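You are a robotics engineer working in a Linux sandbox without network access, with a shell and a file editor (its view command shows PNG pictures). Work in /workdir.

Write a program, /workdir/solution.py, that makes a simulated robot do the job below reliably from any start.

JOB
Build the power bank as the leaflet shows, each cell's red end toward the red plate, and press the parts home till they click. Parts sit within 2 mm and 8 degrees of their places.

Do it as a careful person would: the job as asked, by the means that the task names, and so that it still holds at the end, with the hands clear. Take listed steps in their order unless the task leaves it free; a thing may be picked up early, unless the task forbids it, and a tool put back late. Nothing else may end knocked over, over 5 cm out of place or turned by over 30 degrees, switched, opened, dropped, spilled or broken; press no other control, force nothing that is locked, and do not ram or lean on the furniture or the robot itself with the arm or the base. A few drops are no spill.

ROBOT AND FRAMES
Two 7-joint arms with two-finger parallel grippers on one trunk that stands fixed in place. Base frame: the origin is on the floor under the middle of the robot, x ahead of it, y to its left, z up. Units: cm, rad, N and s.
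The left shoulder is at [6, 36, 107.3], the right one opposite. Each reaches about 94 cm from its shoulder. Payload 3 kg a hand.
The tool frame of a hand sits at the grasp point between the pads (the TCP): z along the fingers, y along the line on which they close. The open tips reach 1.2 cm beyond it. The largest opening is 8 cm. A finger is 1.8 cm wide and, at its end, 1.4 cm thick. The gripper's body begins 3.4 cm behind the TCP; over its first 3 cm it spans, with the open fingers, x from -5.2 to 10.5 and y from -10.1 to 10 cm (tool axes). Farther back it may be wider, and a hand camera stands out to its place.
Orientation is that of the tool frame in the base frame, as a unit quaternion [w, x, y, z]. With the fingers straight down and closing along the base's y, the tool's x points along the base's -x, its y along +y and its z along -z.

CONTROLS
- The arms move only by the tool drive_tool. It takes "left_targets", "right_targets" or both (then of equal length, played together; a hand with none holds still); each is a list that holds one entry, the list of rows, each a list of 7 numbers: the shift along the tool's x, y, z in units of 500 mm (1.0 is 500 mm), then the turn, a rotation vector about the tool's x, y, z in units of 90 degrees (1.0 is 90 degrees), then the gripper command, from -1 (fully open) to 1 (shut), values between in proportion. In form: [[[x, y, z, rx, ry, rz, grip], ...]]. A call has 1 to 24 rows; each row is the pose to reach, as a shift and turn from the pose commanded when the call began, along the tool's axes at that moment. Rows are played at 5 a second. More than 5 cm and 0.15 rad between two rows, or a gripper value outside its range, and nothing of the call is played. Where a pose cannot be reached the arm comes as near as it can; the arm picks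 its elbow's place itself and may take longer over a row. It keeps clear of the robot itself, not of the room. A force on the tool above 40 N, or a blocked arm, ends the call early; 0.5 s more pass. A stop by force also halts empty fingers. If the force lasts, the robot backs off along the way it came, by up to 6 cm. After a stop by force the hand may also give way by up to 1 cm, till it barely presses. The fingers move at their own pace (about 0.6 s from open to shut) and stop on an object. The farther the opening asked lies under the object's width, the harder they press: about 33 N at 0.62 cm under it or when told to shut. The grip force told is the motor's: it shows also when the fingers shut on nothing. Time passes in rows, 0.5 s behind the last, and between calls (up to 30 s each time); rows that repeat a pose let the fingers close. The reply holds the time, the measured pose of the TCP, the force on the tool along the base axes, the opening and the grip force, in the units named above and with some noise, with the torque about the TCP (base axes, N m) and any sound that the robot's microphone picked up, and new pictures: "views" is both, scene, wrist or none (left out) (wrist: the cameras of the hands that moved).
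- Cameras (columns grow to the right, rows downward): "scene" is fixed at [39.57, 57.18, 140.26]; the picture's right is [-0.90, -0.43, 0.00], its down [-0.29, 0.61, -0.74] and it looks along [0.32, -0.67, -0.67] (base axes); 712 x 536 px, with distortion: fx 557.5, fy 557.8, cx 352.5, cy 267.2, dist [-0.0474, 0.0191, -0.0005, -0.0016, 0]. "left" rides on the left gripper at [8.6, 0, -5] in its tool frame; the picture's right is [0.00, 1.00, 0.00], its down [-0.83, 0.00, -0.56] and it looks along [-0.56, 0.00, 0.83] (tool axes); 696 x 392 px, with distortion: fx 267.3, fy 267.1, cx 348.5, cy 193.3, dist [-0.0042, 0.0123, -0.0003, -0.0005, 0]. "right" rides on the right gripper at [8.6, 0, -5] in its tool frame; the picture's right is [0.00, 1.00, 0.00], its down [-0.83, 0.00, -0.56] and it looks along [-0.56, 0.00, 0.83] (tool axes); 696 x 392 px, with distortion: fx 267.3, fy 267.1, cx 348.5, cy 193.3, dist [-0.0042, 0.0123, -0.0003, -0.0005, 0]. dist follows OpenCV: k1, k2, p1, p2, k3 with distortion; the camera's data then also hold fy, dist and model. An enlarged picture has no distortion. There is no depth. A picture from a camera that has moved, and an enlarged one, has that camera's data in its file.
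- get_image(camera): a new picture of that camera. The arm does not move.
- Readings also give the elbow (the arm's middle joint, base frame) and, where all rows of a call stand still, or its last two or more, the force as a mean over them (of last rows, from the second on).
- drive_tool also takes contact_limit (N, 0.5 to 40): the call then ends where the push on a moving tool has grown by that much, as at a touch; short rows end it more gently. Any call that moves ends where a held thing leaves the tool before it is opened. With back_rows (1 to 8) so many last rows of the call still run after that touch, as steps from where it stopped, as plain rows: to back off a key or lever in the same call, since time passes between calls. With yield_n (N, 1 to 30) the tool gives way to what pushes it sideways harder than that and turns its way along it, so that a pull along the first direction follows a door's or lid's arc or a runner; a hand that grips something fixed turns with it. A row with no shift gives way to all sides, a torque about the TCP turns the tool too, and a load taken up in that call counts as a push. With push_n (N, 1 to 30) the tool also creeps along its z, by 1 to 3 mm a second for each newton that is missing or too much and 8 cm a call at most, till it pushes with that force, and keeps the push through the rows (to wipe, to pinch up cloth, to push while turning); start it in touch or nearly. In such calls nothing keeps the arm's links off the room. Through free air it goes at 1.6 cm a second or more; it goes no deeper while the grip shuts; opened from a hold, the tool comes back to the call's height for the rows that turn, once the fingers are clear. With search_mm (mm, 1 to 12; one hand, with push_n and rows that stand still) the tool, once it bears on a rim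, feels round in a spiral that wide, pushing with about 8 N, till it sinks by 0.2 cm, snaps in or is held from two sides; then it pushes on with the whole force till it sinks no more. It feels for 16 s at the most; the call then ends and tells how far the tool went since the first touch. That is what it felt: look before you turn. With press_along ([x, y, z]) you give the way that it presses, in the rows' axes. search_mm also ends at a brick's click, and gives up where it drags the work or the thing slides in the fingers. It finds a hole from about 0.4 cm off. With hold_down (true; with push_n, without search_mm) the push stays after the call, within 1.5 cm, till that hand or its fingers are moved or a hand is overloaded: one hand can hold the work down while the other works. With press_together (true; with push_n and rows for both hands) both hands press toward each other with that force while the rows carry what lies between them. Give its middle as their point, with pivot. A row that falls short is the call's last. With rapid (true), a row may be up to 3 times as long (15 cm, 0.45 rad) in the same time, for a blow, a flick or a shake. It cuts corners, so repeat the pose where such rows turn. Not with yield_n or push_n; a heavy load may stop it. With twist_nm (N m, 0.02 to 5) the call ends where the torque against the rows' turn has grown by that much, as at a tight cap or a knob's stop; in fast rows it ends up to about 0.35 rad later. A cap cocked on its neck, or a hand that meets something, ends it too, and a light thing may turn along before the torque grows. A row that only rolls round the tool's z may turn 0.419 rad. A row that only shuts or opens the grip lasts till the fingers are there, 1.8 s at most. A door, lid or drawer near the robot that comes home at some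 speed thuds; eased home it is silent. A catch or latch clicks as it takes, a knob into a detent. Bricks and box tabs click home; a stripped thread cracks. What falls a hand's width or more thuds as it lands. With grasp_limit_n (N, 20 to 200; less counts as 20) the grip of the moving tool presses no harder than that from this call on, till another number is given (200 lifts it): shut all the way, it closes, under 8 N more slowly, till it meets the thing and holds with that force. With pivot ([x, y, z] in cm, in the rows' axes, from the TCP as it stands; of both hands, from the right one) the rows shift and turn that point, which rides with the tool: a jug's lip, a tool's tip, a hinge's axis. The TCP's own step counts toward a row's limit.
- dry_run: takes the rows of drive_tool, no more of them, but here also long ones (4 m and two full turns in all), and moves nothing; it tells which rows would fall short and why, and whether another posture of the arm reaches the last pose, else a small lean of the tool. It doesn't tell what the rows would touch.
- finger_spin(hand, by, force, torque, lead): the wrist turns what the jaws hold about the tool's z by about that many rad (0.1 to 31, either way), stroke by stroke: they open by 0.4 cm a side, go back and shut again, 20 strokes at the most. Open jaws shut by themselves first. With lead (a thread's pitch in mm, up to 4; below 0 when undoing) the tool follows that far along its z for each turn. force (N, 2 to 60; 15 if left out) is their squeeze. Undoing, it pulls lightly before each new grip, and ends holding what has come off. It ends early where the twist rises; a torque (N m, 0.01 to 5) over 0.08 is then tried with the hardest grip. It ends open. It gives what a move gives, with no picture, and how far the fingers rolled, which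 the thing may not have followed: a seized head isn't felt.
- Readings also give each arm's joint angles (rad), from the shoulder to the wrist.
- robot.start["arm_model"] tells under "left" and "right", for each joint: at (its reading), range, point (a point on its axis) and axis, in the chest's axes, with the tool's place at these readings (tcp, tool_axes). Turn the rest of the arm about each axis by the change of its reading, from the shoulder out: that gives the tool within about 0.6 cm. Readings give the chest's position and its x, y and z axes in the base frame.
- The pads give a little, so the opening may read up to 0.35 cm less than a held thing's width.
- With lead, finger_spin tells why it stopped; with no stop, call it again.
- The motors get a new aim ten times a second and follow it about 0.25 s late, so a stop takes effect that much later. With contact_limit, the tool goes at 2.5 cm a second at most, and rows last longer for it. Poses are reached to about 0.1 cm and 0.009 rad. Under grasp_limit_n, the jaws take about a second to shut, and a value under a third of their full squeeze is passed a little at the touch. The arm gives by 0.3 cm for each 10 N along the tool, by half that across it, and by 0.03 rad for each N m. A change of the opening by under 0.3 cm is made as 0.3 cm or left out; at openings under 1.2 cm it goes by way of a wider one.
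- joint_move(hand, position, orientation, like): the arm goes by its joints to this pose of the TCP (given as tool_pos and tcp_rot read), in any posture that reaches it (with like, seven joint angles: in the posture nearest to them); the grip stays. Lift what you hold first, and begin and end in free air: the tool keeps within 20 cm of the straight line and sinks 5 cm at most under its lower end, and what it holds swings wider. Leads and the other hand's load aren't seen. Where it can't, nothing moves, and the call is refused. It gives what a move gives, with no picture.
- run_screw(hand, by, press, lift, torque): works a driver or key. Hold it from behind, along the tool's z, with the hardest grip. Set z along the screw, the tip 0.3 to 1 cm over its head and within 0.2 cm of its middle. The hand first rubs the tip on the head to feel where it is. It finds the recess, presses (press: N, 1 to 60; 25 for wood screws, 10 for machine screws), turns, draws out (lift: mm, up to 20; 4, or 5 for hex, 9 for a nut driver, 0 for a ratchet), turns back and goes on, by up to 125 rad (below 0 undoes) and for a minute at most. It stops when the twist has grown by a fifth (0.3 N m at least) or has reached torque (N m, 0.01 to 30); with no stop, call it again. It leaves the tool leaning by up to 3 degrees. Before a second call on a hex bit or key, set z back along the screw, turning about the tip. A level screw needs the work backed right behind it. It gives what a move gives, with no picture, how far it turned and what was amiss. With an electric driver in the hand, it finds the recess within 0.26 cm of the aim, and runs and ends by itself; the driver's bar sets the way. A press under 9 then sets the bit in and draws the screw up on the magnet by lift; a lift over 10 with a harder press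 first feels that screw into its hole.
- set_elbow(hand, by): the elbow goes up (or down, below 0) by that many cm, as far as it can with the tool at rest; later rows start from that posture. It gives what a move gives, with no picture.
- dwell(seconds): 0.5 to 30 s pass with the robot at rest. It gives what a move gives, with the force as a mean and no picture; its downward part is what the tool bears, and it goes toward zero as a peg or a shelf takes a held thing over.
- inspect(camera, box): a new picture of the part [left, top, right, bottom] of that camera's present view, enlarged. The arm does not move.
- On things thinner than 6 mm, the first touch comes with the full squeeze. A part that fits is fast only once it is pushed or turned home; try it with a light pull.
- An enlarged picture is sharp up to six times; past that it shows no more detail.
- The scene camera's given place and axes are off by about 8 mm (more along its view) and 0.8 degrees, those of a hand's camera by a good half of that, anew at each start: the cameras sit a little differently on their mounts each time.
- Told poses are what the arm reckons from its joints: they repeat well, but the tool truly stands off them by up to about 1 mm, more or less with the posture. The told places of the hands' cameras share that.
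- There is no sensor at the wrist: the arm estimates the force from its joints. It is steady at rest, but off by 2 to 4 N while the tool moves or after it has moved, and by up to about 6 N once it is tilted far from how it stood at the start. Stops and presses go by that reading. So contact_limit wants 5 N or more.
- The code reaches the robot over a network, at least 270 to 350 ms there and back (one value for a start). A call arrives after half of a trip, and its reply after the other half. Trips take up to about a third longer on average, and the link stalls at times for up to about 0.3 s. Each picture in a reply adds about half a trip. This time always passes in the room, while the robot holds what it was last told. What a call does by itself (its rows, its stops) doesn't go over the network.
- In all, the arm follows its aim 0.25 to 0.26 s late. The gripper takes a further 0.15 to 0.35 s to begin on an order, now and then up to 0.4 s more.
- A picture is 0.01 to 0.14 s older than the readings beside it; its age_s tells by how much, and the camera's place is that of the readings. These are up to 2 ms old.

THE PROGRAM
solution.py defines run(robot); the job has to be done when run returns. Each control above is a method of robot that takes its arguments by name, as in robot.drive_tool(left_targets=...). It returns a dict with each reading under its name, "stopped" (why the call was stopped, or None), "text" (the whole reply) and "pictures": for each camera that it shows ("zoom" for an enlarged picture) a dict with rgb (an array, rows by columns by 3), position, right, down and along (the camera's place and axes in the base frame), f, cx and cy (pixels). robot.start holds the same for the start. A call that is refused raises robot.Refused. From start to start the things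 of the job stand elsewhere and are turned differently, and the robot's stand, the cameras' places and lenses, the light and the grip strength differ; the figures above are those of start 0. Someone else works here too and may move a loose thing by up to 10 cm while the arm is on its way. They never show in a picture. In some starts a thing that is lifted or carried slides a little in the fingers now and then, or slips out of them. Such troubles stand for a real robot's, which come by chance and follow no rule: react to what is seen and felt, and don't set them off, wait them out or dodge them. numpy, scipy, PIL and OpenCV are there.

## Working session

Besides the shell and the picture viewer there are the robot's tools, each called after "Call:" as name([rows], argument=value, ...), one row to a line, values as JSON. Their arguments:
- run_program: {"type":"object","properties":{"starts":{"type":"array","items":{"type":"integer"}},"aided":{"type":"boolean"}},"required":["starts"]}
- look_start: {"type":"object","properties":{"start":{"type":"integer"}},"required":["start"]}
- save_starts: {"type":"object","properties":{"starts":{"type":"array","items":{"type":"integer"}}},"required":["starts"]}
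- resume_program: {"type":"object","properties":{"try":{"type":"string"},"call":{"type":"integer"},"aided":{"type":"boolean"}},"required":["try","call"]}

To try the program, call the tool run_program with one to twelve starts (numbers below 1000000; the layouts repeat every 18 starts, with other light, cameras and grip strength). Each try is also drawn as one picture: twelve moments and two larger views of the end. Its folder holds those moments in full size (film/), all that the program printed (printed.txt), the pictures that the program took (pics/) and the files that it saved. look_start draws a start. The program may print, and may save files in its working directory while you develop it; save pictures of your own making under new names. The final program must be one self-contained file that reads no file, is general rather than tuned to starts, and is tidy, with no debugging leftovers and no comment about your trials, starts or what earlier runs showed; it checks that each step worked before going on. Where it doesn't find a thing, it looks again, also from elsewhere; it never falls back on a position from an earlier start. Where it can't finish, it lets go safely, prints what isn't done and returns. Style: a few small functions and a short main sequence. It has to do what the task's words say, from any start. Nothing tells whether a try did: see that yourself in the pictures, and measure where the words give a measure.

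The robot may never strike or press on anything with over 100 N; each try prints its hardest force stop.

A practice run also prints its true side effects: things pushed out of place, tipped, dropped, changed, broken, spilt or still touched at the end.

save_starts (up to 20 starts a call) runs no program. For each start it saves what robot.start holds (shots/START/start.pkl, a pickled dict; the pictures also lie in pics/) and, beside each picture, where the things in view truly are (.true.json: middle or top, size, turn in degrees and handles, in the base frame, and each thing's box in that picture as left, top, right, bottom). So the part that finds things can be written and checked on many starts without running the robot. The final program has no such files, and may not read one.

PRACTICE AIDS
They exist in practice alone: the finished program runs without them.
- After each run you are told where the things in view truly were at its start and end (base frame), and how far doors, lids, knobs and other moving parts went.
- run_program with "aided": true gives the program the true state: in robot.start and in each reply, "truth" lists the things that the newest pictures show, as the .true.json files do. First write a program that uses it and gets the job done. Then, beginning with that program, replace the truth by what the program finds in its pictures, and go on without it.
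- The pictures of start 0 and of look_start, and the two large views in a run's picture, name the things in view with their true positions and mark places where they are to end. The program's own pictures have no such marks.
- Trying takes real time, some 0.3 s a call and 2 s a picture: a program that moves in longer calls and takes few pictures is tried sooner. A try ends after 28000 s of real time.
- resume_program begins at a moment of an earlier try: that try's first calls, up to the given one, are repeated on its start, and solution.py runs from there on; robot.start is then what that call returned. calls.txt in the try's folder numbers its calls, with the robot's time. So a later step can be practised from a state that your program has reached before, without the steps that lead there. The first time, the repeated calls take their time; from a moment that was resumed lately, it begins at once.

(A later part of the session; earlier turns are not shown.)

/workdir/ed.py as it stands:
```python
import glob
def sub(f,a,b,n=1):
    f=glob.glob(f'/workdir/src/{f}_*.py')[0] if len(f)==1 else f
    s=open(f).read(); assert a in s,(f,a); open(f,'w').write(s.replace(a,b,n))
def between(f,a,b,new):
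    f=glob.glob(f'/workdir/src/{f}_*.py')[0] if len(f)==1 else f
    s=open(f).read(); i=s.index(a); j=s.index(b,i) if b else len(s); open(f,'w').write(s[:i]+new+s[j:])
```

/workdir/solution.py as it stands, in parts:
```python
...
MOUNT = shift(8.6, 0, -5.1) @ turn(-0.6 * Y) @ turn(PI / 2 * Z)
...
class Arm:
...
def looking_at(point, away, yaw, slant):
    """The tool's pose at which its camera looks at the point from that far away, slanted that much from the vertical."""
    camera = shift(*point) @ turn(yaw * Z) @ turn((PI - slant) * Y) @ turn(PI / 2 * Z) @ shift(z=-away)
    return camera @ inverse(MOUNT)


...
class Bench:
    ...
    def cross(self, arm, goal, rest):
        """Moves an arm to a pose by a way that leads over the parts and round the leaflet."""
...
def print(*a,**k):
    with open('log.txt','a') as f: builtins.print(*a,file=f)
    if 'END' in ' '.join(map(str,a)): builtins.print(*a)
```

```bash
cd /workdir; cat src/b_parts.py src/e_sight.py
```

```text
# ---------------------------------------------------------------- the kit

SIGNS = (-1, 1)
SLOTS = (-8.65, -1.8, 5.05)
BAYS = (-5.225, 1.625)


def on_top(_, normal):
    return normal[2] > 0.5


def case_shape():
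    shell = block(WHITE, 18.4, 5, 0, 0.8, corner=0.4, bevel=0, foot=0.08)
    shapes = [shell.unpainted(on_top).see_through(), recess(18, 4.6, 0.35, 0.8, corner=0.2)]
    shapes += [solid(18.2, 4.8, 0.1, 0.2), paint(WHITE, 18, 4.4, 0.3), recess(3.26, 4.06, 0.2, 0.35, 7.2)]
    shapes += [solid(17.8, 0.17, 0.2, 0.79, y=2.4 * k) + solid(0.17, 4.4, 0.2, 0.79, x=9.1 * k) for k in SIGNS]
    shapes += [bay.only(abs(bay.samples[:, 4]) > 0.9) for x in BAYS for bay in [recess(4.06, 4.6, 0.2, 0.35, x)]]
    for x, y in itertools.product((-2.5, -1.1), (-1.1, 1.1)):
        shapes += [mark(0.6, 0.14, 0.35, x, y), mark(0.14, 0.6, 0.35, x, y), paint(RED, 0.1, 0.1, 0.35, x, y)]
    for x in SLOTS:
        shapes += [block(WHITE, 0.2, 0.35, 0.35, 0.78, x + 0.25 * k, y, bevel=0) for k in SIGNS for y in (-2.12, 0, 2.12)]
        shapes += [recess(0.3, 4.32, 0.2, 0.35, x)]
    return join(shapes)


def cradle_shape(length=4.0, width=4.46, height=1.07, floor=0.15, wall=0.18, rib=0.28):
    walls = [block(DARK, length, thick, floor, height, y=k * (width - wall) / 2, bevel=0.04)
             for k, thick in ((-1, wall), (0, rib), (1, wall))]
    return join(walls) + block(DARK, length, width, 0, floor, foot=0.14)


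def plate_shape(colour, thick=0.24, width=4.26, height=1.9, disc=0.9, level=1.07):
    body = block(colour, thick, width, 0, height, bevel=0.05)
    body = body.only((body.samples[:, 2] > 0.1) | (abs(body.samples[:, 1]) > 1.9))  # rack and slot hide its lower edge
    body = body.unpainted(lambda point, _: (point[2] < 0.65) | (np.hypot(abs(point[1]) - 1.1, point[2] - level) < 0.55))
    discs = join(mark(disc, disc, thick / 2, 0, 1.1 * k, disc / 2) for k in SIGNS)
    return body + join(discs.moved(shift(z=level) @ turn(k * PI / 2 * Y)) for k in SIGNS)


def cell_shape(across=1.83, half=3.22, band=0.78, nub=0.8, rounding=0.16):
    body = block(PURPLE, across, across, -half, half - band, corner=across / 2, bevel=0, foot=rounding)
    tip = block(DARK, nub, nub, half, half + 0.06, corner=nub / 2).painted(EDGE)
    ends = block(RED, across, across, -half, band - half, corner=across / 2, bevel=0, foot=rounding) + mark(1.3, 1.3, half, corner=0.65)
    return (body + tip + ends.moved(turn(PI * X))).moved(shift(-0.03) @ turn(PI / 2 * Y))


def clamp_shape(length=1.4, width=4.46, height=1.11, top=0.15, leg=0.18):
    legs = join(block(YELLOW, length, leg, 0, height - top, y=k * (width - leg) / 2, bevel=0.03) for k in SIGNS)
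    return legs + block(YELLOW, length, width, height - top, height, bevel=0.03)


def board_shape(length=3.2, width=4.0, top=0.46, frame=0.62, height=1.09):
    ports = join(block(WHITE, 1.3, 1.3, top, height, 0.95, y, bevel=0.04) for y in SIGNS)
    sockets = recess(1.36, 2.26, top, frame, -0.7, 0.6) + recess(1.06, 1.06, top, frame, -0.7, -1.3)
    rim = block(DARK, 1.8, width, top, frame, -0.7, corner=0.11, bevel=0).painted(EDGE).see_through()
    base = block(GREEN, length, width, 0, top, corner=0.11, bevel=0.03, foot=0.12).unpainted(on_top)
    patches = [paint(GREEN, 1, 2, top, -0.7, 0.6), paint(GREEN, 0.7, 0.7, top, -0.7, -1.3), paint(DARK, 1.6, 0.1, frame, -0.7, -0.65),
               paint(DARK, 0.1, 3.7, frame, -1.49), paint(DARK, 0.1, 3.7, frame, 0.08)]
    return ports.unpainted(lambda _, normal: normal[2] < 0.5) + sockets + rim + base + join(patches)


def switch_shape(side=1.0, body=1.22, knob=0.5, height=1.61, bevel=0.07):
    return block(BLUE, side, side, 0, body, bevel=bevel) + block(DARK, knob, knob, body, height, corner=knob / 2)


def meter_shape(length=1.3, width=2.2, height=1.6):
    body = block(WHITE, length, width, 0, height, corner=0.07, bevel=0.04, foot=0.12)
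    digits = join(mark(0.92, 0.71, height, y=0.465 * k, corner=0.12) for k in SIGNS)
    glass = join(paint(BLACK, 1, 0.1, height, y=y) for y in (-0.92, 0, 0.92))
    return body.unpainted(on_top) + digits + glass


def lid_shape(height=1.84, bevel=0.1):
    hollows = [recess(1.66, 2.56, height - 0.1, height, 6.5, 0.7), mark(1.2, 1.9, height - 0.1, 6.5, 0.7),
               recess(1.26, 1.26, height - 0.1, height, 6.5, -1.5, 0.63), mark(0.6, 0.6, height - 0.1, 6.5, -1.5, 0.3)]
    shell = block(TEAL, 18.4, 5, 0, height, corner=0.4, bevel=bevel)
    return shell.see_through() + join(hollows) + solid(18.1, 4.7, 0.1, height - 0.11, corner=0.4)


def finger_shape(opening):
    """The two fingers in the tool's frame, with edges on their tips only."""
    tip = block(DARK, 1.76, 3, 0, 0.95, y=-0.3, corner=0.4, bevel=0) + block(WHITE, 1.76, 3, 0.95, 1.44, y=-0.3, corner=0.4, bevel=0)
    heel = block(DARK, 1.76, 0.5, 0, 0.83, y=-0.275, bevel=0)
    tip = Shape(tip.samples[tip.samples[:, 1] > -0.525], [np.vstack([planes, [0, -1, 0, -0.525]]) for planes in tip.solids])
    finger = tip + heel.only(heel.samples[:, 1] < -0.515) + solid(1.76, 3, 0.84, 2.5, y=-2.03)
    return join(finger.moved(turn(angle * Z) @ turn(PI / 2 * X) @ shift(z=opening / 2)) for angle in (0, PI))


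@dataclass
class Faces:
    """Two opposite faces to grip: the way from one to the other, and the box that they bound."""
    axis: int
    size: tuple
    middle: tuple = (0, 0, 0)
    cost: float = 0.0


class Kind:
    """A kind of part. Its frame is in its middle; seats are given by the middle of its underside in the case's frame."""

    def __init__(self, name, shape, seats, faces, spin=(Z, 1), drop=0.0, clicks=False):
        cloud = shape.cloud()
        self.name, self.faces, self.drop, self.clicks, self.size = name, faces, drop, clicks, np.ptp(cloud, axis=0)
        self.shape = shape.moved(shift(z=self.size[2] / 2 - cloud[:, 2].max()))
        self.cloud = self.shape.cloud()
        self.seats = [shift(x, y, z + self.size[2] / 2 - 0.4) @ turn(yaw * Z) for x, y, z, yaw in seats]
        self.twins = [turn(spin[0] * 2 * PI * k / spin[1]) for k in range(spin[1])]
        self.radius = np.linalg.norm(self.size) / 2

    @cached_property
    def rests(self):
        """All the ways it can lie on a level, upright ones first, as poses over the origin."""
        found, count = [], 12 * int(1 + np.sqrt(self.radius) * 2.2)
        for tip in [turn(angle * axis) for angle, axis in ((0, X), (PI / 2, X), (-PI / 2, X), (PI / 2, Y), (-PI / 2, Y), (PI, X))]:
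            height = abs(tip[2, :3]) @ self.size
            steady = height < min(2.9, 4 * min(self.size)) and (tip[2, 2] > 0.5 or self.radius < 4.5)
            for yaw in np.arange(count * steady) * 2 * PI / count:
                pose = shift(z=height / 2) @ turn(yaw * Z) @ tip
                if not found or min(np.abs(np.array(found) - pose @ twin).max((1, 2)).min() for twin in self.twins) > 0.01:
                    found.append(pose)
        return found


PLATE_FACES = [Faces(0, (0.24, 4.26, 1.9)), Faces(1, (0.24, 4.26, 1.9), cost=3)]
CASE = Kind("case", case_shape(), [(0, 0, 0, 0)], [Faces(1, (16, 5, 0.8))])
CRADLE = Kind("cradle", cradle_shape(), [(x, 0, 0.2, 0) for x in BAYS],
              [Faces(1, (4, 4.46, 1.07)), Faces(1, (4, 0.28, 1.07), cost=1), Faces(0, (4, 0.28, 1.07), cost=2)], (Z, 2))
MINUS = Kind("minus plate", plate_shape(DARK), [(x, 0, 0.2, 0) for x in SLOTS[::2]], PLATE_FACES, (Z, 2))
PLUS = Kind("plus plate", plate_shape(RED), [(SLOTS[1], 0, 0.2, 0)], PLATE_FACES, (Z, 2))
RACK = Kind("plates", join(plate_shape(colour).moved(shift(x)) for colour, x in ((DARK, -4.2), (RED, 0), (DARK, 4.2))), [], [], (Z, 2))
CELL = Kind("cell", cell_shape(), [(x, 1.1 * k, 0.35, yaw) for x, yaw in zip(BAYS, (0, PI)) for k in SIGNS],
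            [Faces(0, (6.5, 1.2, 1.5)), Faces(1, (6, 1.84, 0.5), cost=4)], (X, 24), drop=1.4)
CLAMP = Kind("clamp", clamp_shape(), [(x, 0, 1.27, 0) for x in BAYS],
             [Faces(1, (1.4, 4.46, 1.11)), Faces(0, (1.4, 4.46, 1.11), cost=2)], (Z, 2), clicks=True)
BOARD = Kind("board", board_shape(), [(7.2, 0, 0.2, 0)],
             [Faces(1, (1.3, 3.3, 0.63), (0.95, 0, 0.23)), Faces(1, (3.2, 4, 0.5), (0, 0, -0.3), 2), Faces(0, (3.2, 4, 1.09), cost=2)])
SWITCH = Kind("switch", switch_shape(), [(6.5, -1.3, 0.66, 0)],
              [Faces(1, (1, 1, 1.22), (0, 0, -0.2)), Faces(2, (0.5, 0.5, 1.61), cost=2)], (Z, 4), drop=0.1, clicks=True)
METER = Kind("meter", meter_shape(), [(6.5, 0.6, 0.66, 0)], [Faces(axis, (1.3, 2.2, 1.6)) for axis in range(3)], (Z, 2), drop=0.4, clicks=True)
LID = Kind("lid", lid_shape(), [(0, 0, 0.8, 0)], [Faces(1, (16, 5, 1.84))], clicks=True)
WINDOW = Kind("window", block(NAVY, 1.6, 2.5, 0, 0.25, corner=0.1, bevel=0.04), [(6.5, 0.7, 2.54, 0)],
              [Faces(axis, (1.6, 2.5, 0.25)) for axis in range(2)], (Z, 2), drop=0.1, clicks=True)
BUTTON = Kind("button", block(ORANGE, 1.2, 1.2, 0, 0.35, corner=0.6, bevel=0.03), [(6.5, -1.5, 2.54, 0)],
              [Faces(1, (0.8, 1.2, 0.35))], (Z, 12), drop=0.1, clicks=True)
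STEPS = (CRADLE, MINUS, PLUS, CELL, CLAMP, BOARD, SWITCH, METER, LID, BUTTON, WINDOW)
ORDER = [(kind, seat) for kind in STEPS for seat in kind.seats]
STANDS = {RACK: 0.4, BOARD: 1.1, WINDOW: 1.1, BUTTON: 1.1}  # how high their holders carry them


def built(count):
    """The shape of the case with that many parts in it."""
    return CASE.shape + join(kind.shape.moved(seat) for kind, seat in ORDER[:count])


# ---------------------------------------------------------------- finding things

PLAN = np.stack(np.meshgrid(np.arange(22, 102, 0.25), np.arange(-56, 60, 0.25), 0.0, indexing="ij"), -1)[:, :, 0]
LEVEL = (0.5, 0.5, 0.4, 0.03, 0.03, 0.2)  # leeway of a thing that rests on a level
FREE = (0.5, 0.5, 0.5, 0.15, 0.15, 0.2)
KNOWN = (0.2, 0.2, 0.06, 0.02, 0.02, 0.04)
IN_HAND = (0.1, 0.1, 0.03, 0.03, 0.03, 0.03)


@dataclass(eq=False)
class Thing:
    kind: Kind
    pose: np.ndarray
    score: float = 1.0

    def __lt__(self, other):
        return self.score < other.score

    @property
    def place(self):
        return self.pose[:3, 3]

    @property
    def cloud(self):
        return apply(self.pose, self.kind.cloud)

    @property
    def flat(self):
        return np.ptp(self.cloud[:, 2]) < 0.5

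    def spans(self, point, margin=0.0):
        """Whether the point lies within the thing's outline, seen from above."""
        outline = cv2.convexHull(self.cloud[:, :2].astype(np.float32))
        return cv2.pointPolygonTest(outline, (float(point[0]), float(point[1])), True) > -margin


def match(pictures, kind, pose, leeway, reach=0.3):
    """The thing of that kind that the pictures show near the pose, with its score."""
    poses = refine(pictures, kind.shape, pose, leeway, reach)
    return Thing(kind, np.mean(poses, 0), np.mean([rate(picture, kind.shape, each) for picture, each in zip(pictures, poses)]))


def identify(pictures, kind, foot, span, turns=None, known=()):
    """The best match of a thing that rests within span of the point foot and is none of the known things."""
    step = 0.1 if kind.radius < 5 else 0.2
    guesses = scan(pictures[0], kind.shape, turns or kind.rests, foot, span, step, [each.place for each in known if each.kind is kind])
    tried, best = [], Thing(kind, shift(*foot), 0.0)
    for score, pose in guesses:
        if len(tried) == 4 * len(pictures) or score < max(0.6, guesses[0][0] - 0.08):
            break
        if all(np.linalg.norm(pose[:3] - (other @ twin)[:3]) > 0.7 for other in tried for twin in kind.twins):
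            tried.append(pose)
            thing = match(pictures[:1], kind, pose, LEVEL, 2.5 * step)
            if pictures[1:]:
                level, leaning = (match(pictures, kind, thing.pose, leeway, 0.35) for leeway in (LEVEL, FREE))
                thing = leaning if leaning.score > 1.08 * level.score else level
            in_view = np.mean([picture.shows(thing.cloud[::5]) for picture in pictures])
            thing.score = thing.score * min(0.1 + in_view, 1) ** 2 - 0.03 * (1 - thing.pose[2, 2]) ** 2
            best = max(best, thing)
    return best


def shows_through(picture, thing, shape, pose):
    """Whether the picture shows those edges of the shape that the thing would hide if it were there."""
    pose = locate(picture, shape, pose, KNOWN)
    hidden = ~picture.behind(thing.kind.shape, thing.pose).shows(apply(pose, shape.cloud()))
    return edge_support(picture, shape.only(hidden), pose) > 0.6


def right_way_round(pictures, meter):
    """The meter's pose or the reversed one, by whether the end that is seen best bears the digits."""
    picture, pose = max(itertools.product(pictures, (meter.pose, meter.pose @ turn(PI * Y))),
                        key=lambda view: unit(view[0].pose[:3, 3] - meter.place) @ view[1][:3, 2])
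    face = np.stack(np.meshgrid(spread(0.8, 0.03), spread(1.6, 0.03), METER.size[2] / 2), -1).reshape(-1, 3)
    shades = picture.sample(picture.rgb, picture.project(apply(locate(picture, METER.shape, pose, KNOWN), face))).mean(1)
    return pose if np.percentile(shades, 15) < 0.6 * np.percentile(shades, 90) else pose @ turn(PI * Y)


def search(picture, kind, level, area):
    """Matches of a kind wherever the picture shows its colours within the area (a mask on the plan)."""
    colours = [colour for colour in kind.shape.colours() if colour not in (DARK, GREEN)] or [DARK]
    found, span = [], 3.5 if kind.radius < 5 else 7
    while len(found) < 80:
        spots = PLAN[opened(area & on_plan(picture, sum(picture.colours[colour] for colour in colours), level + 0.6), 0)]
        if not len(spots):
            break
        near = spots[abs(spots - spots[0]).max(1) <= 2 * span - 2]
        centre = np.clip((near.min(0) + near.max(0)) / 2, spots[0] - span + 1, spots[0] + span - 1)
        found.append(identify([picture], kind, centre + level * Z, span))
        if found[-1].score > 0.6:
            picture.blank(found[-1])
        else:
            area = area & (abs(PLAN - centre).max(2) > span - 0.5)
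    return found


def distinct(things, least=0.4):
    """The fair ones of these matches, the best first, and only one at a place."""
    kept = []
    for thing in sorted(things, reverse=True):
        if thing.score > least and not any(other.spans(thing.place, 0.3) for other in kept):
            kept.append(thing)
    return kept


def on_plan(picture, mask, level):
    return picture.sample(mask.astype(np.uint8), picture.project(PLAN + level * Z), cv2.BORDER_CONSTANT) > 0


def bare_table(picture, level):
    """Where on the plan the picture shows the table's own colour."""
    tint = picture.sample(cv2.GaussianBlur(picture.rgb, (0, 0), 1.5), picture.project(PLAN + level * Z))
    tint, green = tint / (tint.sum(2, keepdims=True) + 1), on_plan(picture, picture.colours[GREEN], level)
    return green & (np.linalg.norm(tint - np.median(tint[green], 0), axis=2) < 0.035) if green.any() else green


def opened(mask, radius):
    """The parts of a mask on the plan that are at least twice that wide."""
    return ndimage.binary_opening(mask, np.ones((1 + round(8 * radius), 2 + round(8 * radius))))


def depth_in(mask):
    """For each point of the plan, how far inside the mask it lies."""
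    return ndimage.distance_transform_edt(mask) / 4


def leaflet_foot(bare, white):
    """The longest straight line at which the bare table ends at something white: a frame on its middle, and its length."""
    goes_on = np.mean([np.roll(bare, -rows, 0) for rows in range(8, 48, 2)], 0) > 0.35
    points = np.vstack([PLAN[np.roll(bare, 5, 0) & white & ~np.roll(white, 1, 0) & ~goes_on], PLAN[-1, -1]])
    best = np.zeros((0, 3)), 0.0
    for angle in spread(1.4, 0.01):
        local = apply(turn(-angle * Z), points)
        on_line = abs(local[::4, None, 0] - local[:, 0]) < 0.3
        best = max(best, (local[on_line[on_line.sum(1).argmax()]], angle), key=lambda line: len(line[0]))
    local, angle = best
    local = max(np.split(local := local[np.argsort(local[:, 1])], np.flatnonzero(np.diff(local[:, 1]) > 5) + 1), key=len)
    return turn(angle * Z) @ shift(local[:, 0].mean() - 0.7, (local[0, 1] + local[-1, 1]) / 2), np.ptp(local[:, 1])


def fit_camera(fingers, tool, opening, pictures, case):
    """The camera's offset from its told pose, from a picture of the fingers and two of the case; also the case."""
    shape, upright, fingers.cover = finger_shape(opening), shift(*-tool[:3, 3]) @ tool, join([])
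    guesses = scan(fingers, shape, [shift(z=z) @ upright for z in sorted(spread(3, 0.2), key=abs)], tool[:3, 3], 1.6, 0.08)
    seen = max((refine([fingers], shape, pose, (1, 1, 1, 1e-4, 1e-4, 1e-4))[0] for _, pose in guesses[:5]),
               key=lambda pose: rate(fingers, shape, pose))
    offset = (inverse(fingers.told) @ tool @ inverse(seen) @ fingers.pose)[:3, 3]
    for picture in pictures:
        picture.pose = picture.told @ shift(*offset)
    case = identify(pictures[:1], CASE, case.place - 0.4 * Z, 4).pose

    def poses(numbers):
        placed = tool, nudged(case, numbers[6:]), shift(*numbers[12:]) @ nudged(case, numbers[6:])
        return [inverse(each.told @ nudged(np.eye(4), numbers)) @ pose for each, pose in zip([fingers] + pictures, placed)]

    views = [(fingers, shape)] + [(picture, CASE.shape) for picture in pictures]
    leeway = [1] * 3 + [0.01] * 3 + [1] * 3 + [1e-3, 1e-3, 0.1] + [0.03] * 3
    case = shift(*case[:3, 3]) @ turn(heading(case[:3, 0]) * Z)
    numbers = align(views, poses, leeway, (12, 10, 8, 6, 4, 3, 2, 2), np.r_[offset, np.zeros(12)])
    score = min(rate(picture, shape, picture.pose @ pose) for (picture, shape), pose in zip(views, poses(numbers)))
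    return nudged(np.eye(4), numbers), Thing(CASE, nudged(case, numbers[6:]), score)
```

```bash
cd /workdir; cat src/c_picture.py devtail.py
```

```text
# ---------------------------------------------------------------- pictures and matching

# Hue (degrees, from and to), saturation and brightness of each colour.
COLOURS = {WHITE: (0, 360, 0, 0.2, 78, 999), DARK: (0, 360, 0, 0.4, 0, 150), RED: (330, 18, 0.3, 1, 35, 999),
           ORANGE: (5, 34, 0.4, 1, 50, 999), YELLOW: (28, 66, 0.45, 1, 40, 999), GREEN: (95, 185, 0.15, 1, 20, 999),
           TEAL: (170, 205, 0.3, 1, 30, 999), BLUE: (203, 240, 0.42, 1, 30, 999), NAVY: (205, 250, 0.16, 0.6, 12, 115),
           PURPLE: (242, 295, 0.22, 1, 30, 999), BLACK: (0, 360, 0, 1, 0, 95)}
WAYS = np.arange(8) * PI / 8


def mosaic(tiles):
    """Joins enlargements that were taken from one place at one zoom, and evens out their brightness."""
    centres = np.array([[tile["cx"], tile["cy"]] for tile in tiles])
    corners = np.round(centres.max(0) - centres).astype(int)
    rgb = np.zeros((*corners.max(0)[::-1] + tiles[0]["rgb"].shape[:2], 3), np.float32)
    for tile, (left, top) in zip(tiles, corners):
        place = rgb[top:top + tile["rgb"].shape[0], left:left + tile["rgb"].shape[1]]
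        gain = np.sqrt((place.sum() + 1) / (tile["rgb"][place > 0].sum() + 1))
        rgb /= gain
        place[:] = tile["rgb"] * gain
    return {**tiles[-1], "rgb": rgb, "cx": centres[:, 0].max(), "cy": centres[:, 1].max()}


class Picture:
    """A hand camera's picture; correction is the camera's offset from its told pose, white its colour cast."""

    def __init__(self, data, correction=np.eye(4), white=1.0):
        self.rgb = np.asarray(data["rgb"] / white, np.float32)
        self.focal, self.centre = data["f"], np.array([data["cx"], data["cy"]])
        self.told = shift(*data["position"])
        self.told[:3, :3] = Rotation.from_matrix(np.array([data["right"], data["down"], data["along"]]).T).as_matrix()
        self.pose = self.told @ correction
        self.smooth = cv2.GaussianBlur(20 * np.sqrt(self.rgb + 15), (0, 0), 0.9)
        self.grain = 0.15 + np.median(np.linalg.norm(np.gradient(self.smooth[::3], axis=1), axis=2))
        self.spread, self.cover = {}, join([])

    def fresh(self):
        """A copy with colours of its own."""
        picture = copy.copy(self)
        picture.colours = copy.deepcopy(self.colours)
        return picture

    def behind(self, shape, pose):
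        """The same picture, in which that shape is known to hide what lies behind it."""
        picture = copy.copy(self)
        picture.cover = self.cover + shape.only([]).moved(inverse(self.pose) @ pose)
        return picture

    @cached_property
    def colours(self):
        hue, saturation, value = cv2.split(cv2.cvtColor(cv2.GaussianBlur(self.rgb, (0, 0), 0.9), cv2.COLOR_RGB2HSV))
        return {colour: (((hue - h0) % 360 <= (h1 - h0 - 0.01) % 360) & (s0 <= saturation) & (saturation <= s1)
                         & (v0 <= value) & (value <= v1)).astype(np.uint8) for colour, (h0, h1, s0, s1, v0, v1) in COLOURS.items()}

    @cached_property
    def ridges(self):
        """For eight directions, how clear an edge lies across them (0 to 100)."""
        down, right = np.gradient(self.smooth / self.grain, axis=(0, 1))
        xx, xy, yy = (np.einsum("ijk,ijk->ij", a, b) for a, b in ((right, right), (right, down), (down, down)))
        across = (1.5 * np.cos(2 * way) * (xx - yy) + 3 * np.sin(2 * way) * xy - (xx + yy) / 2 for way in WAYS)
        return [(100 * clarity(np.sqrt(np.maximum(each, 0)))).astype(np.uint8) for each in across]

    def widened(self, radius):
        """The ridges, each spread by about that many pixels."""
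        if radius not in self.spread:
            self.spread[radius] = [cv2.blur(cv2.dilate(each, np.ones((2 * radius + 1,) * 2)), (2 * radius + 1,) * 2) for each in self.ridges]
        return self.spread[radius]

    def pixels(self, points):
        """Pixels of points given in the camera's frame."""
        return points[..., :2] / np.maximum(points[..., 2:], 0.1) * self.focal + self.centre

    def project(self, points):
        return self.pixels((points - self.pose[:3, 3]) @ self.pose[:3, :3])

    def scale(self, point):
        """Pixels to the cm at that point."""
        return self.focal / max((point - self.pose[:3, 3]) @ self.pose[:3, 2], 3)

    def on_level(self, pixels, level):
        """Where the rays through these pixels meet a level plane."""
        flat = (np.asarray(pixels, float) - self.centre) / self.focal
        rays = np.concatenate([flat, np.ones_like(flat[..., :1])], -1) @ self.pose[:3, :3].T
        return self.pose[:3, 3] + rays * (level - self.pose[2, 3]) / np.minimum(rays[..., 2:], -1e-3)

    def inside(self, pixels, margin=3):
        return ((pixels > margin) & (pixels < np.array(self.rgb.shape[1::-1]) - 1 - margin)).all(-1)

    def shows(self, points):
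        local = apply(inverse(self.pose), points)
        return self.inside(self.pixels(local)) & ~self.cover.hides(local, np.zeros(3))

    def blank(self, thing):
        """Takes a known thing's colours out, so that it is not found again."""
        hull = cv2.convexHull(np.clip(self.project(thing.cloud), -9999, 9999).astype(np.int32))
        for colour in thing.kind.shape.colours():
            cv2.fillConvexPoly(self.colours[colour], hull, 0)

    def sample(self, image, pixels, border=cv2.BORDER_REPLICATE):
        grid = pixels.reshape(len(pixels), -1, 2).astype(np.float32)
        return cv2.remap(image, grid, None, cv2.INTER_LINEAR, borderMode=border).reshape(pixels.shape[:-1] + image.shape[2:])


def clarity(contrast):
    """0 for a contrast within the picture's grain, up to 1 for a plain edge."""
    return np.clip(1 - 1.8 / np.maximum(contrast, 0.1), 0, 0.8) / 0.8


class Edges:
    """The visible edge points of a shape in a picture, with the picture's contrast across each of them."""

    def __init__(self, picture, shape, in_camera, reach, most=900):
        eye = inverse(in_camera)[:3, 3]
        points, tangents, _, outline = shape.painted(EDGE).seen_from(eye)
        keep = np.flatnonzero(picture.inside(picture.pixels(apply(in_camera, points))))
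        keep = keep[::1 + len(keep) // most]
        keep = keep[~picture.cover.hides(apply(in_camera, points[keep]), np.zeros(3))]
        self.picture, self.points, self.outline, self.reach = picture, points[keep], outline[keep], int(reach)
        self.pixels = picture.pixels(apply(in_camera, self.points))
        along = unit(picture.pixels(apply(in_camera, self.points + 0.01 * tangents[keep])) - self.pixels)
        self.normals = along[:, ::-1] * [1, -1]
        self.contrast = np.zeros((0, 2 * self.reach + 3))
        if len(keep):
            line = self.pixels[:, None] + np.arange(-self.reach - 2, self.reach + 3)[:, None] * self.normals[:, None]
            strips = [picture.sample(picture.smooth, line + side * along[:, None]) for side in (-3, -1.5, 0, 1.5, 3)]
            profile = np.mean(strips, 0)
            across = np.linalg.norm(profile[:, 2:] - profile[:, :-2], axis=2) / 2
            lengthwise = np.linalg.norm(strips[-1] - strips[0], axis=2)[:, 1:-1] / 6
            self.contrast = np.sqrt(np.maximum(across ** 2 - 2 * lengthwise ** 2, 0)) / picture.grain

    def offsets(self, in_camera):
        """How many pixels each point moves across its edge if the shape has that pose."""
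        return ((self.picture.pixels(apply(in_camera, self.points)) - self.pixels) * self.normals).sum(1)

    def nearest(self):
        """For each point the offset of the likeliest edge in the picture, and a weight."""
        before, middle, after = self.contrast[:, :-2], self.contrast[:, 1:-1], self.contrast[:, 2:]
        steps = np.arange(-self.reach, self.reach + 1)
        peaks = (middle >= before) & (middle > after) & (middle > 1.8)
        merit = peaks * np.sqrt(middle) * np.exp(-(steps / self.reach) ** 2)
        best = np.arange(len(merit)), merit.argmax(1)
        bend = np.minimum(before[best] - 2 * middle[best] + after[best], -1e-6)
        weight = peaks[best] * np.minimum(middle[best] / 6, 1) * np.where(self.outline, 1, 0.6)
        return steps[best[1]] + np.clip((before[best] - after[best]) / (2 * bend), -0.5, 0.5), weight


def jacobian(function, at):
    here = function(at)
    return here, np.array([(function(at + step) - here) / 1e-4 for step in 1e-4 * np.eye(len(at))]).T


def align(views, poses_of, leeway, reaches=(6, 4, 3, 2), start=None):
    """Finds the numbers for which poses_of(numbers) lays the shapes of the views on the edges of their pictures.

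    A view is (picture, shape); poses_of gives each shape's pose in its camera; leeway is each number's prior.
    """
    leeway = np.asarray(leeway, float)
    numbers = np.zeros(len(leeway)) if start is None else np.array(start, float)
    for reach in reaches:
        edges = [Edges(picture, shape, pose, reach) for (picture, shape), pose in zip(views, poses_of(numbers))]
        wanted, weight = np.hstack([each.nearest() for each in edges])
        _, slopes = jacobian(lambda at: np.hstack([e.offsets(pose) for e, pose in zip(edges, poses_of(at))]), numbers)
        step = np.zeros(len(numbers))
        for scale in np.geomspace(reach / 2, max(0.7, reach / 6), 6):
            trust = weight / (1 + ((slopes @ step - wanted) / scale) ** 2) ** 2 / 9
            step = np.linalg.solve(slopes.T * trust @ slopes + np.diag(leeway ** -2),
                                   slopes.T @ (trust * wanted) - numbers / leeway ** 2)
        numbers = numbers + step
    return numbers


def refine(pictures, shape, pose, leeway, reach=0.3):
    """The poses within reach of the given one at which the shape fits each picture; they differ by small shifts."""
    def placed(numbers):
        offsets = np.reshape(np.r_[0, 0, 0, numbers[6:]], (-1, 3))
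        return [shift(*offset) @ nudged(pose, numbers) for offset in offsets - offsets.mean(0)]

    def in_cameras(numbers):
        return [inverse(picture.pose) @ each for picture, each in zip(pictures, placed(numbers))]

    most = np.clip(reach * pictures[-1].scale(pose[:3, 3]), 3, 40)
    reaches = np.geomspace(most, 2, 2 + int(2 * np.log(most))).round()
    views = [(picture, shape) for picture in pictures]
    return placed(align(views, in_cameras, [*leeway, *[0.07] * 3 * len(views[1:])], reaches))


def edge_support(picture, shape, pose):
    """From 0 to 1, how well the picture shows the shape's edges at that pose."""
    edges = Edges(picture, shape, inverse(picture.pose) @ pose, 2, most=400)
    offsets, weight = edges.nearest()
    support = (weight > 0) * clarity(edges.contrast[:, 2:5].max(1)) ** 0.5 * np.exp(-(offsets / 1.8) ** 2)
    return np.average(support, weights=1 + edges.outline) if len(support) > 10 else 0.0


def rate(picture, shape, pose):
    """From 0 to 1, how well the picture shows the shape's edges and colours at that pose; from near, edges tell more."""
    points, _, colours, _ = shape.thinned(0, 150).seen_from(apply(inverse(pose), picture.pose[:3, 3]))
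    pixels, shown, shares, weights = picture.project(apply(pose, points)), picture.shows(apply(pose, points)), [0.5], [1e-6]
    for colour in np.unique(colours[shown]):
        shares.append(picture.sample(picture.colours[colour], pixels[shown & (colours == colour)]).mean())
        weights.append(np.sqrt((shown & (colours == colour)).sum()))
    least = np.interp(picture.scale(pose[:3, 3]), (22, 35), (0, 0.4))
    return edge_support(picture, shape, pose) * (least + (1 - least) * np.average(shares, weights=weights))


def locate(picture, shape, pose, leeway):
    """The pose at which the shape fits best, sought from places in ever wider rings round the given one."""
    best, lengthwise = (-1, pose), heading(pose[:3, int(abs(pose[2, 0]) > 0.7)])
    for radius, count, handicap in ((0, 1, 0), (0.15, 4, 0), (0.45, 8, 0.15)):
        for angle in lengthwise + np.linspace(0, 2 * PI, 0 if handicap and best[0] > 0.62 else count, endpoint=False):
            fit = refine([picture], shape, shift(radius * np.cos(angle), radius * np.sin(angle)) @ pose, leeway, 0.2)[0]
            best = max(best, (edge_support(picture, shape, fit) - handicap, fit), key=lambda pair: pair[0])
    return best[1]


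def stencil(picture, shape, pose, level):
    """Where on the level the shape's visible samples appear, in which layer each is looked up, and its weight."""
    points, tangents, colours, _ = shape.seen_from(apply(inverse(pose), picture.pose[:3, 3]))
    pixels, edge = picture.project(apply(pose, points)), colours == EDGE
    way = np.round(heading((picture.project(apply(pose, points + 0.01 * tangents)) - pixels).T) * 8 / PI + 4) % 8
    weights = (colours == colours[:, None]).sum(1) ** -0.5
    weights *= np.where(edge, 0.6 / weights[edge].sum(initial=1e-9), 0.4 / weights[~edge].sum(initial=1e-9))
    return np.c_[picture.on_level(pixels, level)[:, :2], np.where(edge, way, 7 + colours), weights]


def scan(picture, shape, turns, centre, span, step, taken=()):
    """Lays the shape, in each of these turns, on every untaken place of a square; gives the best as (score, pose)."""
    shape = shape.thinned(140, 50)
    half, rim = round(span / step), round(1.7 * np.linalg.norm(shape.cloud(), axis=1).max() / step) + 2
    level = centre[2] + turns[0][2, 3]
    ticks = np.arange(-half - rim, half + rim + 1) * step
    places = np.stack(np.meshgrid(centre[0] + ticks, centre[1] + ticks, level, indexing="ij"), -1)[:, :, 0]
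    grid, places = picture.project(places), places[rim:-rim, rim:-rim].reshape(-1, 3)
    untaken = (np.linalg.norm(places[:, None] - np.reshape(taken, (-1, 3)), axis=2) > 0.8).all(1)
    colours = [100 * picture.sample(picture.colours[colour], grid, cv2.BORDER_CONSTANT) for colour in COLOURS]
    widened = picture.widened(round(step * picture.scale(centre)))
    layers = np.array([picture.sample(each, grid, cv2.BORDER_CONSTANT) for each in widened] + colours, np.float32)
    windows = np.lib.stride_tricks.sliding_window_view(layers / 100, (2 * half + 1,) * 2, axis=(1, 2))
    found = []
    for each in turns:
        rows = stencil(picture, shape, shift(*centre) @ each, level)
        x, y = np.clip(np.round((rows[:, :2] - centre[:2]) / step).astype(int) + rim, 0, 2 * rim).T
        scores = np.tensordot(rows[:, 3].astype(np.float32), windows[rows[:, 2].astype(int), x, y], 1).ravel() * untaken
        found.append((scores.max(), shift(*places[scores.argmax(), :2], centre[2]) @ each))
    return sorted(found, key=lambda pair: -pair[0])

# ======== dev instrumentation
import json,time,sys,pickle,os
np.set_printoptions(precision=2,suppress=True,linewidth=200)
_G=dict(n=0,t0=time.time(),sim=0,truth=[],bench=None,depth=0)
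def log(*a): print(f"[{_G['sim']:.0f}|{time.time()-_G['t0']:.0f}]",*a,flush=True)
class _Rob:
    def __init__(s,r): s.r=r; s.start=r.start; s.Refused=r.Refused; s.n=int(RESUME.split('/b')[-1][:-4]) if RESUME else 0
    def __getattr__(s,k):
        def f(**kw):
            s.n+=1; _G['call']=s.n
            rep=getattr(s.r,k)(**kw)
            _G['sim']=rep.get('time_s',_G['sim'])
            _G.get('F',[]).append(rep)
            if rep.get('truth'): _G['truth']=rep['truth']
            if k not in('inspect','get_image'):
                ex={q:v for q,v in rep.items() if q not in s.start and q not in('text','stopped','pictures','truth') and 'joints allow' not in q and 'mean force' not in q and 'stop' not in q}
                ln=[l for l in rep['text'].split('\n') if l.split(':')[0] not in rep]
                if ex or (rep['stopped'] and 'as was asked' not in rep['stopped']) or ln: log('   REPLY',s.n,str(rep['stopped'])[:80],ex,ln)
            return rep
        return f
def _err(a,b):
    d=inverse(a)@b; return f"d={d[:3,3]} r={np.degrees(rotvec(d)).round(1)}"
_photo=Arm.photo
def _ph(self,*a,**k):
    p=_photo(self,*a,**k); _G['n']+=1; p.id=_G['n']; T=p.told
    cv2.imwrite(f'p{p.id:03}.png',np.clip(p.rgb*self.white+.5,0,255).astype(np.uint8)[:,:,::-1])
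    json.dump(dict(position=T[:3,3].tolist(),right=T[:3,0].tolist(),down=T[:3,1].tolist(),along=T[:3,2].tolist(),f=p.focal,cx=p.centre[0],cy=p.centre[1],tool=self.pose().tolist(),gap=float(self.read('finger_gap')),corr=self.correction.tolist(),white=np.array(self.white).tolist(),truth=_G['truth'],call=_G['call']),open(f'p{p.id:03}.json','w'))
    return p
Arm.photo=_ph
def _rec(tag,pics,kind,before,after,score):
    b=_G['bench']
    with open('fits.jsonl','a') as f: f.write(json.dumps(dict(tag=tag,pics=[p.id for p in pics],kind=kind,before=before.tolist(),pose=after.tolist(),score=float(score),case=b.case.pose.tolist(),fitted=[(k.name,s.tolist()) for k,s in b.fitted]))+'\n')
    c=[t['centre'] for t in _G['truth'] if np.linalg.norm(np.array(t['centre'])-after[:3,3])<1 and kind.split()[0] in t['name']]
    log(f"  {tag} {kind} p{[p.id for p in pics]} s={score:.2f} dw={(after-before)[:3,3]} r={np.degrees(rotvec(inverse(before)@after)).round(1)}",f"true_err={after[:3,3]-c[0]}" if c else '')
_match=match
def match(pictures,kind,pose,*a,**k):
    t=_match(pictures,kind,pose,*a,**k); who=sys._getframe(1).f_code.co_name
    _G['last']=max(_G.get('last',0),t.score)
    return t
_sight=sight_held
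def sight_held(move,*a):
    b=move.arm.pose()@inverse(move.grasp); _G['last']=0; p=_sight(move,*a)
    _rec('held',[p],move.thing.kind.name,b,move.arm.pose()@inverse(move.grasp),_G['last']); return p
_track=Bench.case_in
def _tc(self,picture,*a,**k):
    b=q=self.case.pose
    try: q=_track(self,picture,*a,**k); return q
    finally: _rec('track',[picture],'case',b,q,edge_support(picture,built(len(self.fitted)+bool(k)),q))
Bench.case_in=_tc
_loc=locate
def locate(picture,shape,pose,*a):
    q=_loc(picture,shape,pose,*a)
    if sys._getframe(1).f_code.co_name=='pick': _rec('pick',[picture],next(k.name for k in STEPS if k.shape is shape),pose,q,rate(picture,shape,q))
    return q
_mis=misfit
def misfit(t,pose):
    if sys._getframe(1).f_code.co_name=='offset_from': C=_G['bench'].case.pose; _rec('seated',_G['look'],t.kind.name,C@pose,C@t.pose,t.score)
    return _mis(t,pose)
_off=offset_from
def offset_from(*a):
    r=_off(*a)
    if r>.15: log(f'  OFFSET {r:.2f} p[{_G["n"]}]')
    return r
_look=Bench.look
def _lk(self,*a,**k):
    _G['look']=_look(self,*a,**k); return _G['look']
Bench.look=_lk
_examine=examine
def examine(bench,thing,*a):
    b=thing.pose; s=thing.score; ok=_examine(bench,thing,*a); _rec(f'examine({s:.2f}) up={thing.pose[2,:3]}',_G['look'],thing.kind.name,b,thing.pose,thing.score); return ok
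_plan=plan_move
def plan_move(arms,thing,*a):
    t=time.time(); m=_plan(arms,thing,*a)
    if m:
        A,B=thing.pose@m.grasp,m.goal@m.grasp
        log(f"  plan {thing.kind.name} at {thing.place} {m.arm.name} cost={m.cost:.1f} w={m.width} g={m.grasp[:3,3]} pitch={np.degrees(np.arcsin([A[2,0],B[2,0]])).round()} drop={m.drop:.1f} goal={m.goal[:3,3]} up={m.goal[2,2]:.2f} ({time.time()-t:.1f}s)")
    else: log(f"  plan {thing.kind.name} at {thing.place} none ({time.time()-t:.1f}s)")
    return m
_feel=Arm.feel
def _fl(self,goal,*a,**k):
    e0=(self.pose()-goal)[:3,3]; r=_feel(self,goal,*a,**k); log(f"  feel {sys._getframe(1).f_code.co_name} #{_G['call']} from {e0} end {(self.pose()-goal)[:3,3]} r={np.degrees(rotvec(inverse(goal)@self.pose())).round(1)} F={self.read('contact_force')} gap={self.read('finger_gap')}"); return r
Arm.feel=_fl
_press=Arm.press
def _pr(self,*a):
    p=self.pose(); _G['F']=[]; r=_press(self,*a); log(f"  press #{_G['call']} F={[f[self.name+'_contact_force'][2] for f in _G.pop('F')]} moved {(self.pose()-p)[:3,3]}"); return r
Arm.press=_pr
_unw=Arm.unwind
def _uw(self):
    q=self.read('joint angles'); _unw(self); log('  unwind',self.name,q,self.read('joint angles'))
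Arm.unwind=_uw
_survey=Bench.survey
def _sv(self):
    _survey(self); log('SURVEY p',_G['n'],'level',round(self.level,2),'case',self.case.place,' | '.join(k.name+' '+' '.join(f'{t.score:.2f}@{t.place[0]:.0f},{t.place[1]:.0f}' for t in v[:self.missing(k)+1]) for k,v in self.candidates.items()))
Bench.survey=_sv
_fit=fit_part
def fit_part(bench,kind,seat):
    log('PART',kind.name,len(bench.fitted),'call',_G['call'])
    _save(bench)
    if len(bench.fitted)>=STOP or time.time()-_G['t0']>LIMIT: raise SystemError('dev stop')
    return _fit(bench,kind,seat)
_K={k.name:k for k in STEPS+(CASE,)}
class _P(pickle.Pickler):
    def persistent_id(s,o): return o.name if isinstance(o,Kind) else 'robot' if isinstance(o,_Rob) else 'Thing' if o is Thing else None
class _U(pickle.Unpickler):
    def persistent_load(s,i): return Thing if i=='Thing' else _K.get(i)
def _save(b):
    _P(open(f"b{_G['call']}.pkl",'wb')).dump((dict(vars(b),arms=[{k:v for k,v in vars(a).items() if k in('correction','white','opening','shunned')} for a in b.arms]),_G['n']))
def _resume(robot,path):
    b=Bench(robot); d,_G['n']=_U(open(path,'rb')).load()
    for a,v in zip(b.arms,d.pop('arms')): vars(a).update(v)
    d.pop('robot'); vars(b).update(d); todo=[(k,s) for k in STEPS for s in k.seats][len(b.fitted):]
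    try:
        for k,s in todo: persist(b,fit_part,k,s)
    except Trouble as e: log(e)
    for a in b.arms: b.park(a)
_init=Bench.__init__
def _in(self,r): _init(self,r); _G['bench']=self
Bench.__init__=_in
_run=run
def run(robot):
    try: _resume(_Rob(robot),RESUME) if RESUME else _run(_Rob(robot))
    except SystemError as e: log(e)
    except Exception as e: log(__import__('traceback').format_exc()); log('END CRASH',repr(e)[:80])
    log('END fitted',len(_G['bench'].fitted),'MB',__import__('resource').getrusage(0).ru_maxrss//1000)
```

```bash
cd /workdir; cat dev.py | head -60; cat e9.py | head -60; cat > t_far.py <<'E'
from solution import *
class A: pass
a=Arm.__new__(Arm); a.side=1; a.shoulder=np.array([6,36,107.3]); a.shunned=[]
for lvl in (73,75):
  for x,sl in ((76,.38),(84,.2),(80,.3),(78,.3),(76,.3),(80,.38),(76,.2),(84,.45),(52,.18)):
    out=[]
    for ahead in (-3.64,0,4):
        T=looking_at((x+ahead,19-3.8,lvl),39,0,sl)
        along=T[:3,2]; fl=T[:3,3]-20.7*along-a.shoulder
        span=np.hypot(fl@along,np.linalg.norm(np.cross(fl,along))-8.8)
        out.append(round(span,1))
    cam=T@MOUNT
    print(lvl,x,sl,out,T[:3,3].round(1),cam[:3,3].round(1))
E
python3 t_far.py; tail -20 log.txt
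```

```text
import os
os.environ['OMP_NUM_THREADS']='1';os.environ['OPENBLAS_NUM_THREADS']='1'
import json,glob,os
for f in sorted(glob.glob('/workdir/src/[a-z]_*.py')): exec(open(f).read())
np.set_printoptions(precision=3,suppress=True,linewidth=170)
def load(path,corr=np.eye(4),white=1.):
    d=json.load(open(path[:-4]+'.json')); d['rgb']=cv2.imread(path)[:,:,::-1]
    p=Picture(d,corr,white); p.path=path; p.tool=np.array(d.get('tool',0)); p.gap=d.get('gap'); return p
def draw(pic,items,scale=1,gain=1.0):
    im=np.clip(255*(pic.rgb/255)**(1/gain),0,255).astype(np.uint8)[:,:,::-1].copy()
    im=cv2.resize(im,None,fx=scale,fy=scale,interpolation=cv2.INTER_CUBIC)
    for shape,T,*cover in items:
        e=Edges(pic,shape,T,2,most=3000)
        if not len(e.points): continue
        o,w=e.nearest()
        for u,oo,ww in zip(e.pixels,o,w):
            c=(0,255,0) if ww>0 and abs(oo)<1 else ((0,255,255) if ww>0 else (255,0,255))
            q=np.round((u+.5)*scale-.5).astype(int); cv2.rectangle(im,tuple(q.tolist()),tuple((q+(scale>1)).tolist()),c,-1)
    return im
def montage(ims,cols,path):
    h=max(i.shape[0] for i in ims);w=max(i.shape[1] for i in ims)
    M=np.zeros((h*((len(ims)+cols-1)//cols),w*cols,3),np.uint8)
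    for k,i in enumerate(ims): M[k//cols*h:k//cols*h+i.shape[0],k%cols*w:k%cols*w+i.shape[1]]=i
    cv2.imwrite(path,M)
KINDS={k.name:k for k in STEPS+(CASE,)}
def pic(run,n):
    f=glob.glob(f'/workdir/runs/*{run}/p{n:03}.png')[0]; d=json.load(open(f[:-4]+'.json'))
    p=load(f,np.array(d['corr']),np.array(d['white'])); p.truth=d['truth']; p.id=n
    return p.behind(finger_shape(p.gap),p.tool)
def fits(run): return [json.loads(l) for l in open(glob.glob(f'/workdir/runs/*{run}/fits.jsonl')[0])]
def asm(f): return CASE.shape+join(KINDS[k].shape.moved(np.array(s)) for k,s in f['fitted'])
def bench_at(run,call):
    import pickle,sys,types
    class U(pickle.Unpickler):
        def persistent_load(s,i): return Thing if i=='Thing' else KINDS.get(i)
    d,n=U(open(glob.glob(f'/workdir/runs/*{run}/b{call}.pkl')[0],'rb')).load()
    b=Bench.__new__(Bench); vars(b).update(d); arms=[]
    for v,name,side in zip(d['arms'],('left','right'),(1,-1)):
        a=Arm.__new__(Arm); vars(a).update(v); a.name,a.side=name,side; a.shoulder=np.array([6,36*side,107.3]); a.home=shift(*a.shoulder+(30,12*side,-1))@DOWN; a.pose=lambda a=a:a.home; a.clicks=0; arms.append(a)
    b.arms=arms; return b
from ed import *
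between('e','    digits = METER.shape.only','def search(','''    face = np.stack(np.meshgrid(spread(0.8, 0.03), spread(1.6, 0.03), METER.size[2] / 2), -1).reshape(-1, 3)
    shades = picture.sample(picture.rgb, picture.project(apply(locate(picture, METER.shape, pose, KNOWN), face))).mean(1)
    return pose if np.percentile(shades, 15) < 0.6 * np.percentile(shades, 90) else pose @ turn(PI * Y)


''')
sub('e','''    goes_on = np.any([np.roll(opened(bare, 0.5), -rows, 0) for rows in range(8, 32, 2)], 0)
''','''    goes_on = np.mean([np.roll(bare, -rows, 0) for rows in range(8, 48, 2)], 0) > 0.35
''')
sub('e','''local[-1, 1]) / 2), np.ptp(local[:, 1])''','''local[-1, 1]) / 2), np.ptp(local[:, 1])''')
sub('g','(78, 0.36)','(84, 0.2)')
sub('g','''        behind, along, _ = np.moveaxis(apply(inverse(foot), PLAN), 2, 0)
''','''        behind, along, _ = np.moveaxis(apply(inverse(foot), PLAN), 2, 0) * (length > 20)  # a shorter line is a mat's edge
''')
sub('e','np.arange(22, 98, 0.25)','np.arange(22, 102, 0.25)')
73 76 0.38 [np.float64(60.8), np.float64(64.2), np.float64(67.9)] [ 72.8  15.2 102.4] [ 65.5  15.2 109.2]
73 84 0.2 [np.float64(77.3), np.float64(80.7), np.float64(84.5)] [ 86.2  15.2 103.2] [ 80.3  15.2 111.2]
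73 80 0.3 [np.float64(68.5), np.float64(71.9), np.float64(75.7)] [ 79.2  15.2 102.8] [ 72.5  15.2 110.3]
73 78 0.3 [np.float64(66.7), np.float64(70.1), np.float64(73.8)] [ 77.2  15.2 102.8] [ 70.5  15.2 110.3]
73 76 0.3 [np.float64(64.8), np.float64(68.2), np.float64(71.9)] [ 75.2  15.2 102.8] [ 68.5  15.2 110.3]
73 80 0.38 [np.float64(64.5), np.float64(67.9), np.float64(71.6)] [ 76.8  15.2 102.4] [ 69.5  15.2 109.2]
73 76 0.2 [np.float64(69.8), np.float64(73.2), np.float64(76.9)] [ 78.2  15.2 103.2] [ 72.3  15.2 111.2]
73 84 0.45 [np.float64(64.7), np.float64(68.1), np.float64(71.8)] [ 78.8  15.2 101.8] [ 71.   15.2 108.1]
73 52 0.18 [np.float64(49.1), np.float64(52.2), np.float64(55.8)] [ 54.8  15.2 103.2] [ 49.   15.2 111.4]
75 76 0.38 [np.float64(61.4), np.float64(64.7), np.float64(68.4)] [ 72.8  15.2 104.4] [ 65.5  15.2 111.2]
75 84 0.2 [np.float64(77.8), np.float64(81.2), np.float64(85.0)] [ 86.2  15.2 105.2] [ 80.3  15.2 113.2]
75 80 0.3 [np.float64(69.1), np.float64(72.4), np.float64(76.2)] [ 79.2  15.2 104.8] [ 72.5  15.2 112.3]
75 78 0.3 [np.float64(67.2), np.float64(70.6), np.float64(74.3)] [ 77.2  15.2 104.8] [ 70.5  15.2 112.3]
75 76 0.3 [np.float64(65.4), np.float64(68.7), np.float64(72.4)] [ 75.2  15.2 104.8] [ 68.5  15.2 112.3]
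75 80 0.38 [np.float64(65.1), np.float64(68.4), np.float64(72.1)] [ 76.8  15.2 104.4] [ 69.5  15.2 111.2]
75 76 0.2 [np.float64(70.3), np.float64(73.7), np.float64(77.4)] [ 78.2  15.2 105.2] [ 72.3  15.2 113.2]
75 84 0.45 [np.float64(65.2), np.float64(68.6), np.float64(72.3)] [ 78.8  15.2 103.8] [ 71.   15.2 110.1]
75 52 0.18 [np.float64(49.8), np.float64(53.0), np.float64(56.5)] [ 54.8  15.2 105.2] [ 49.   15.2 113.4]
```

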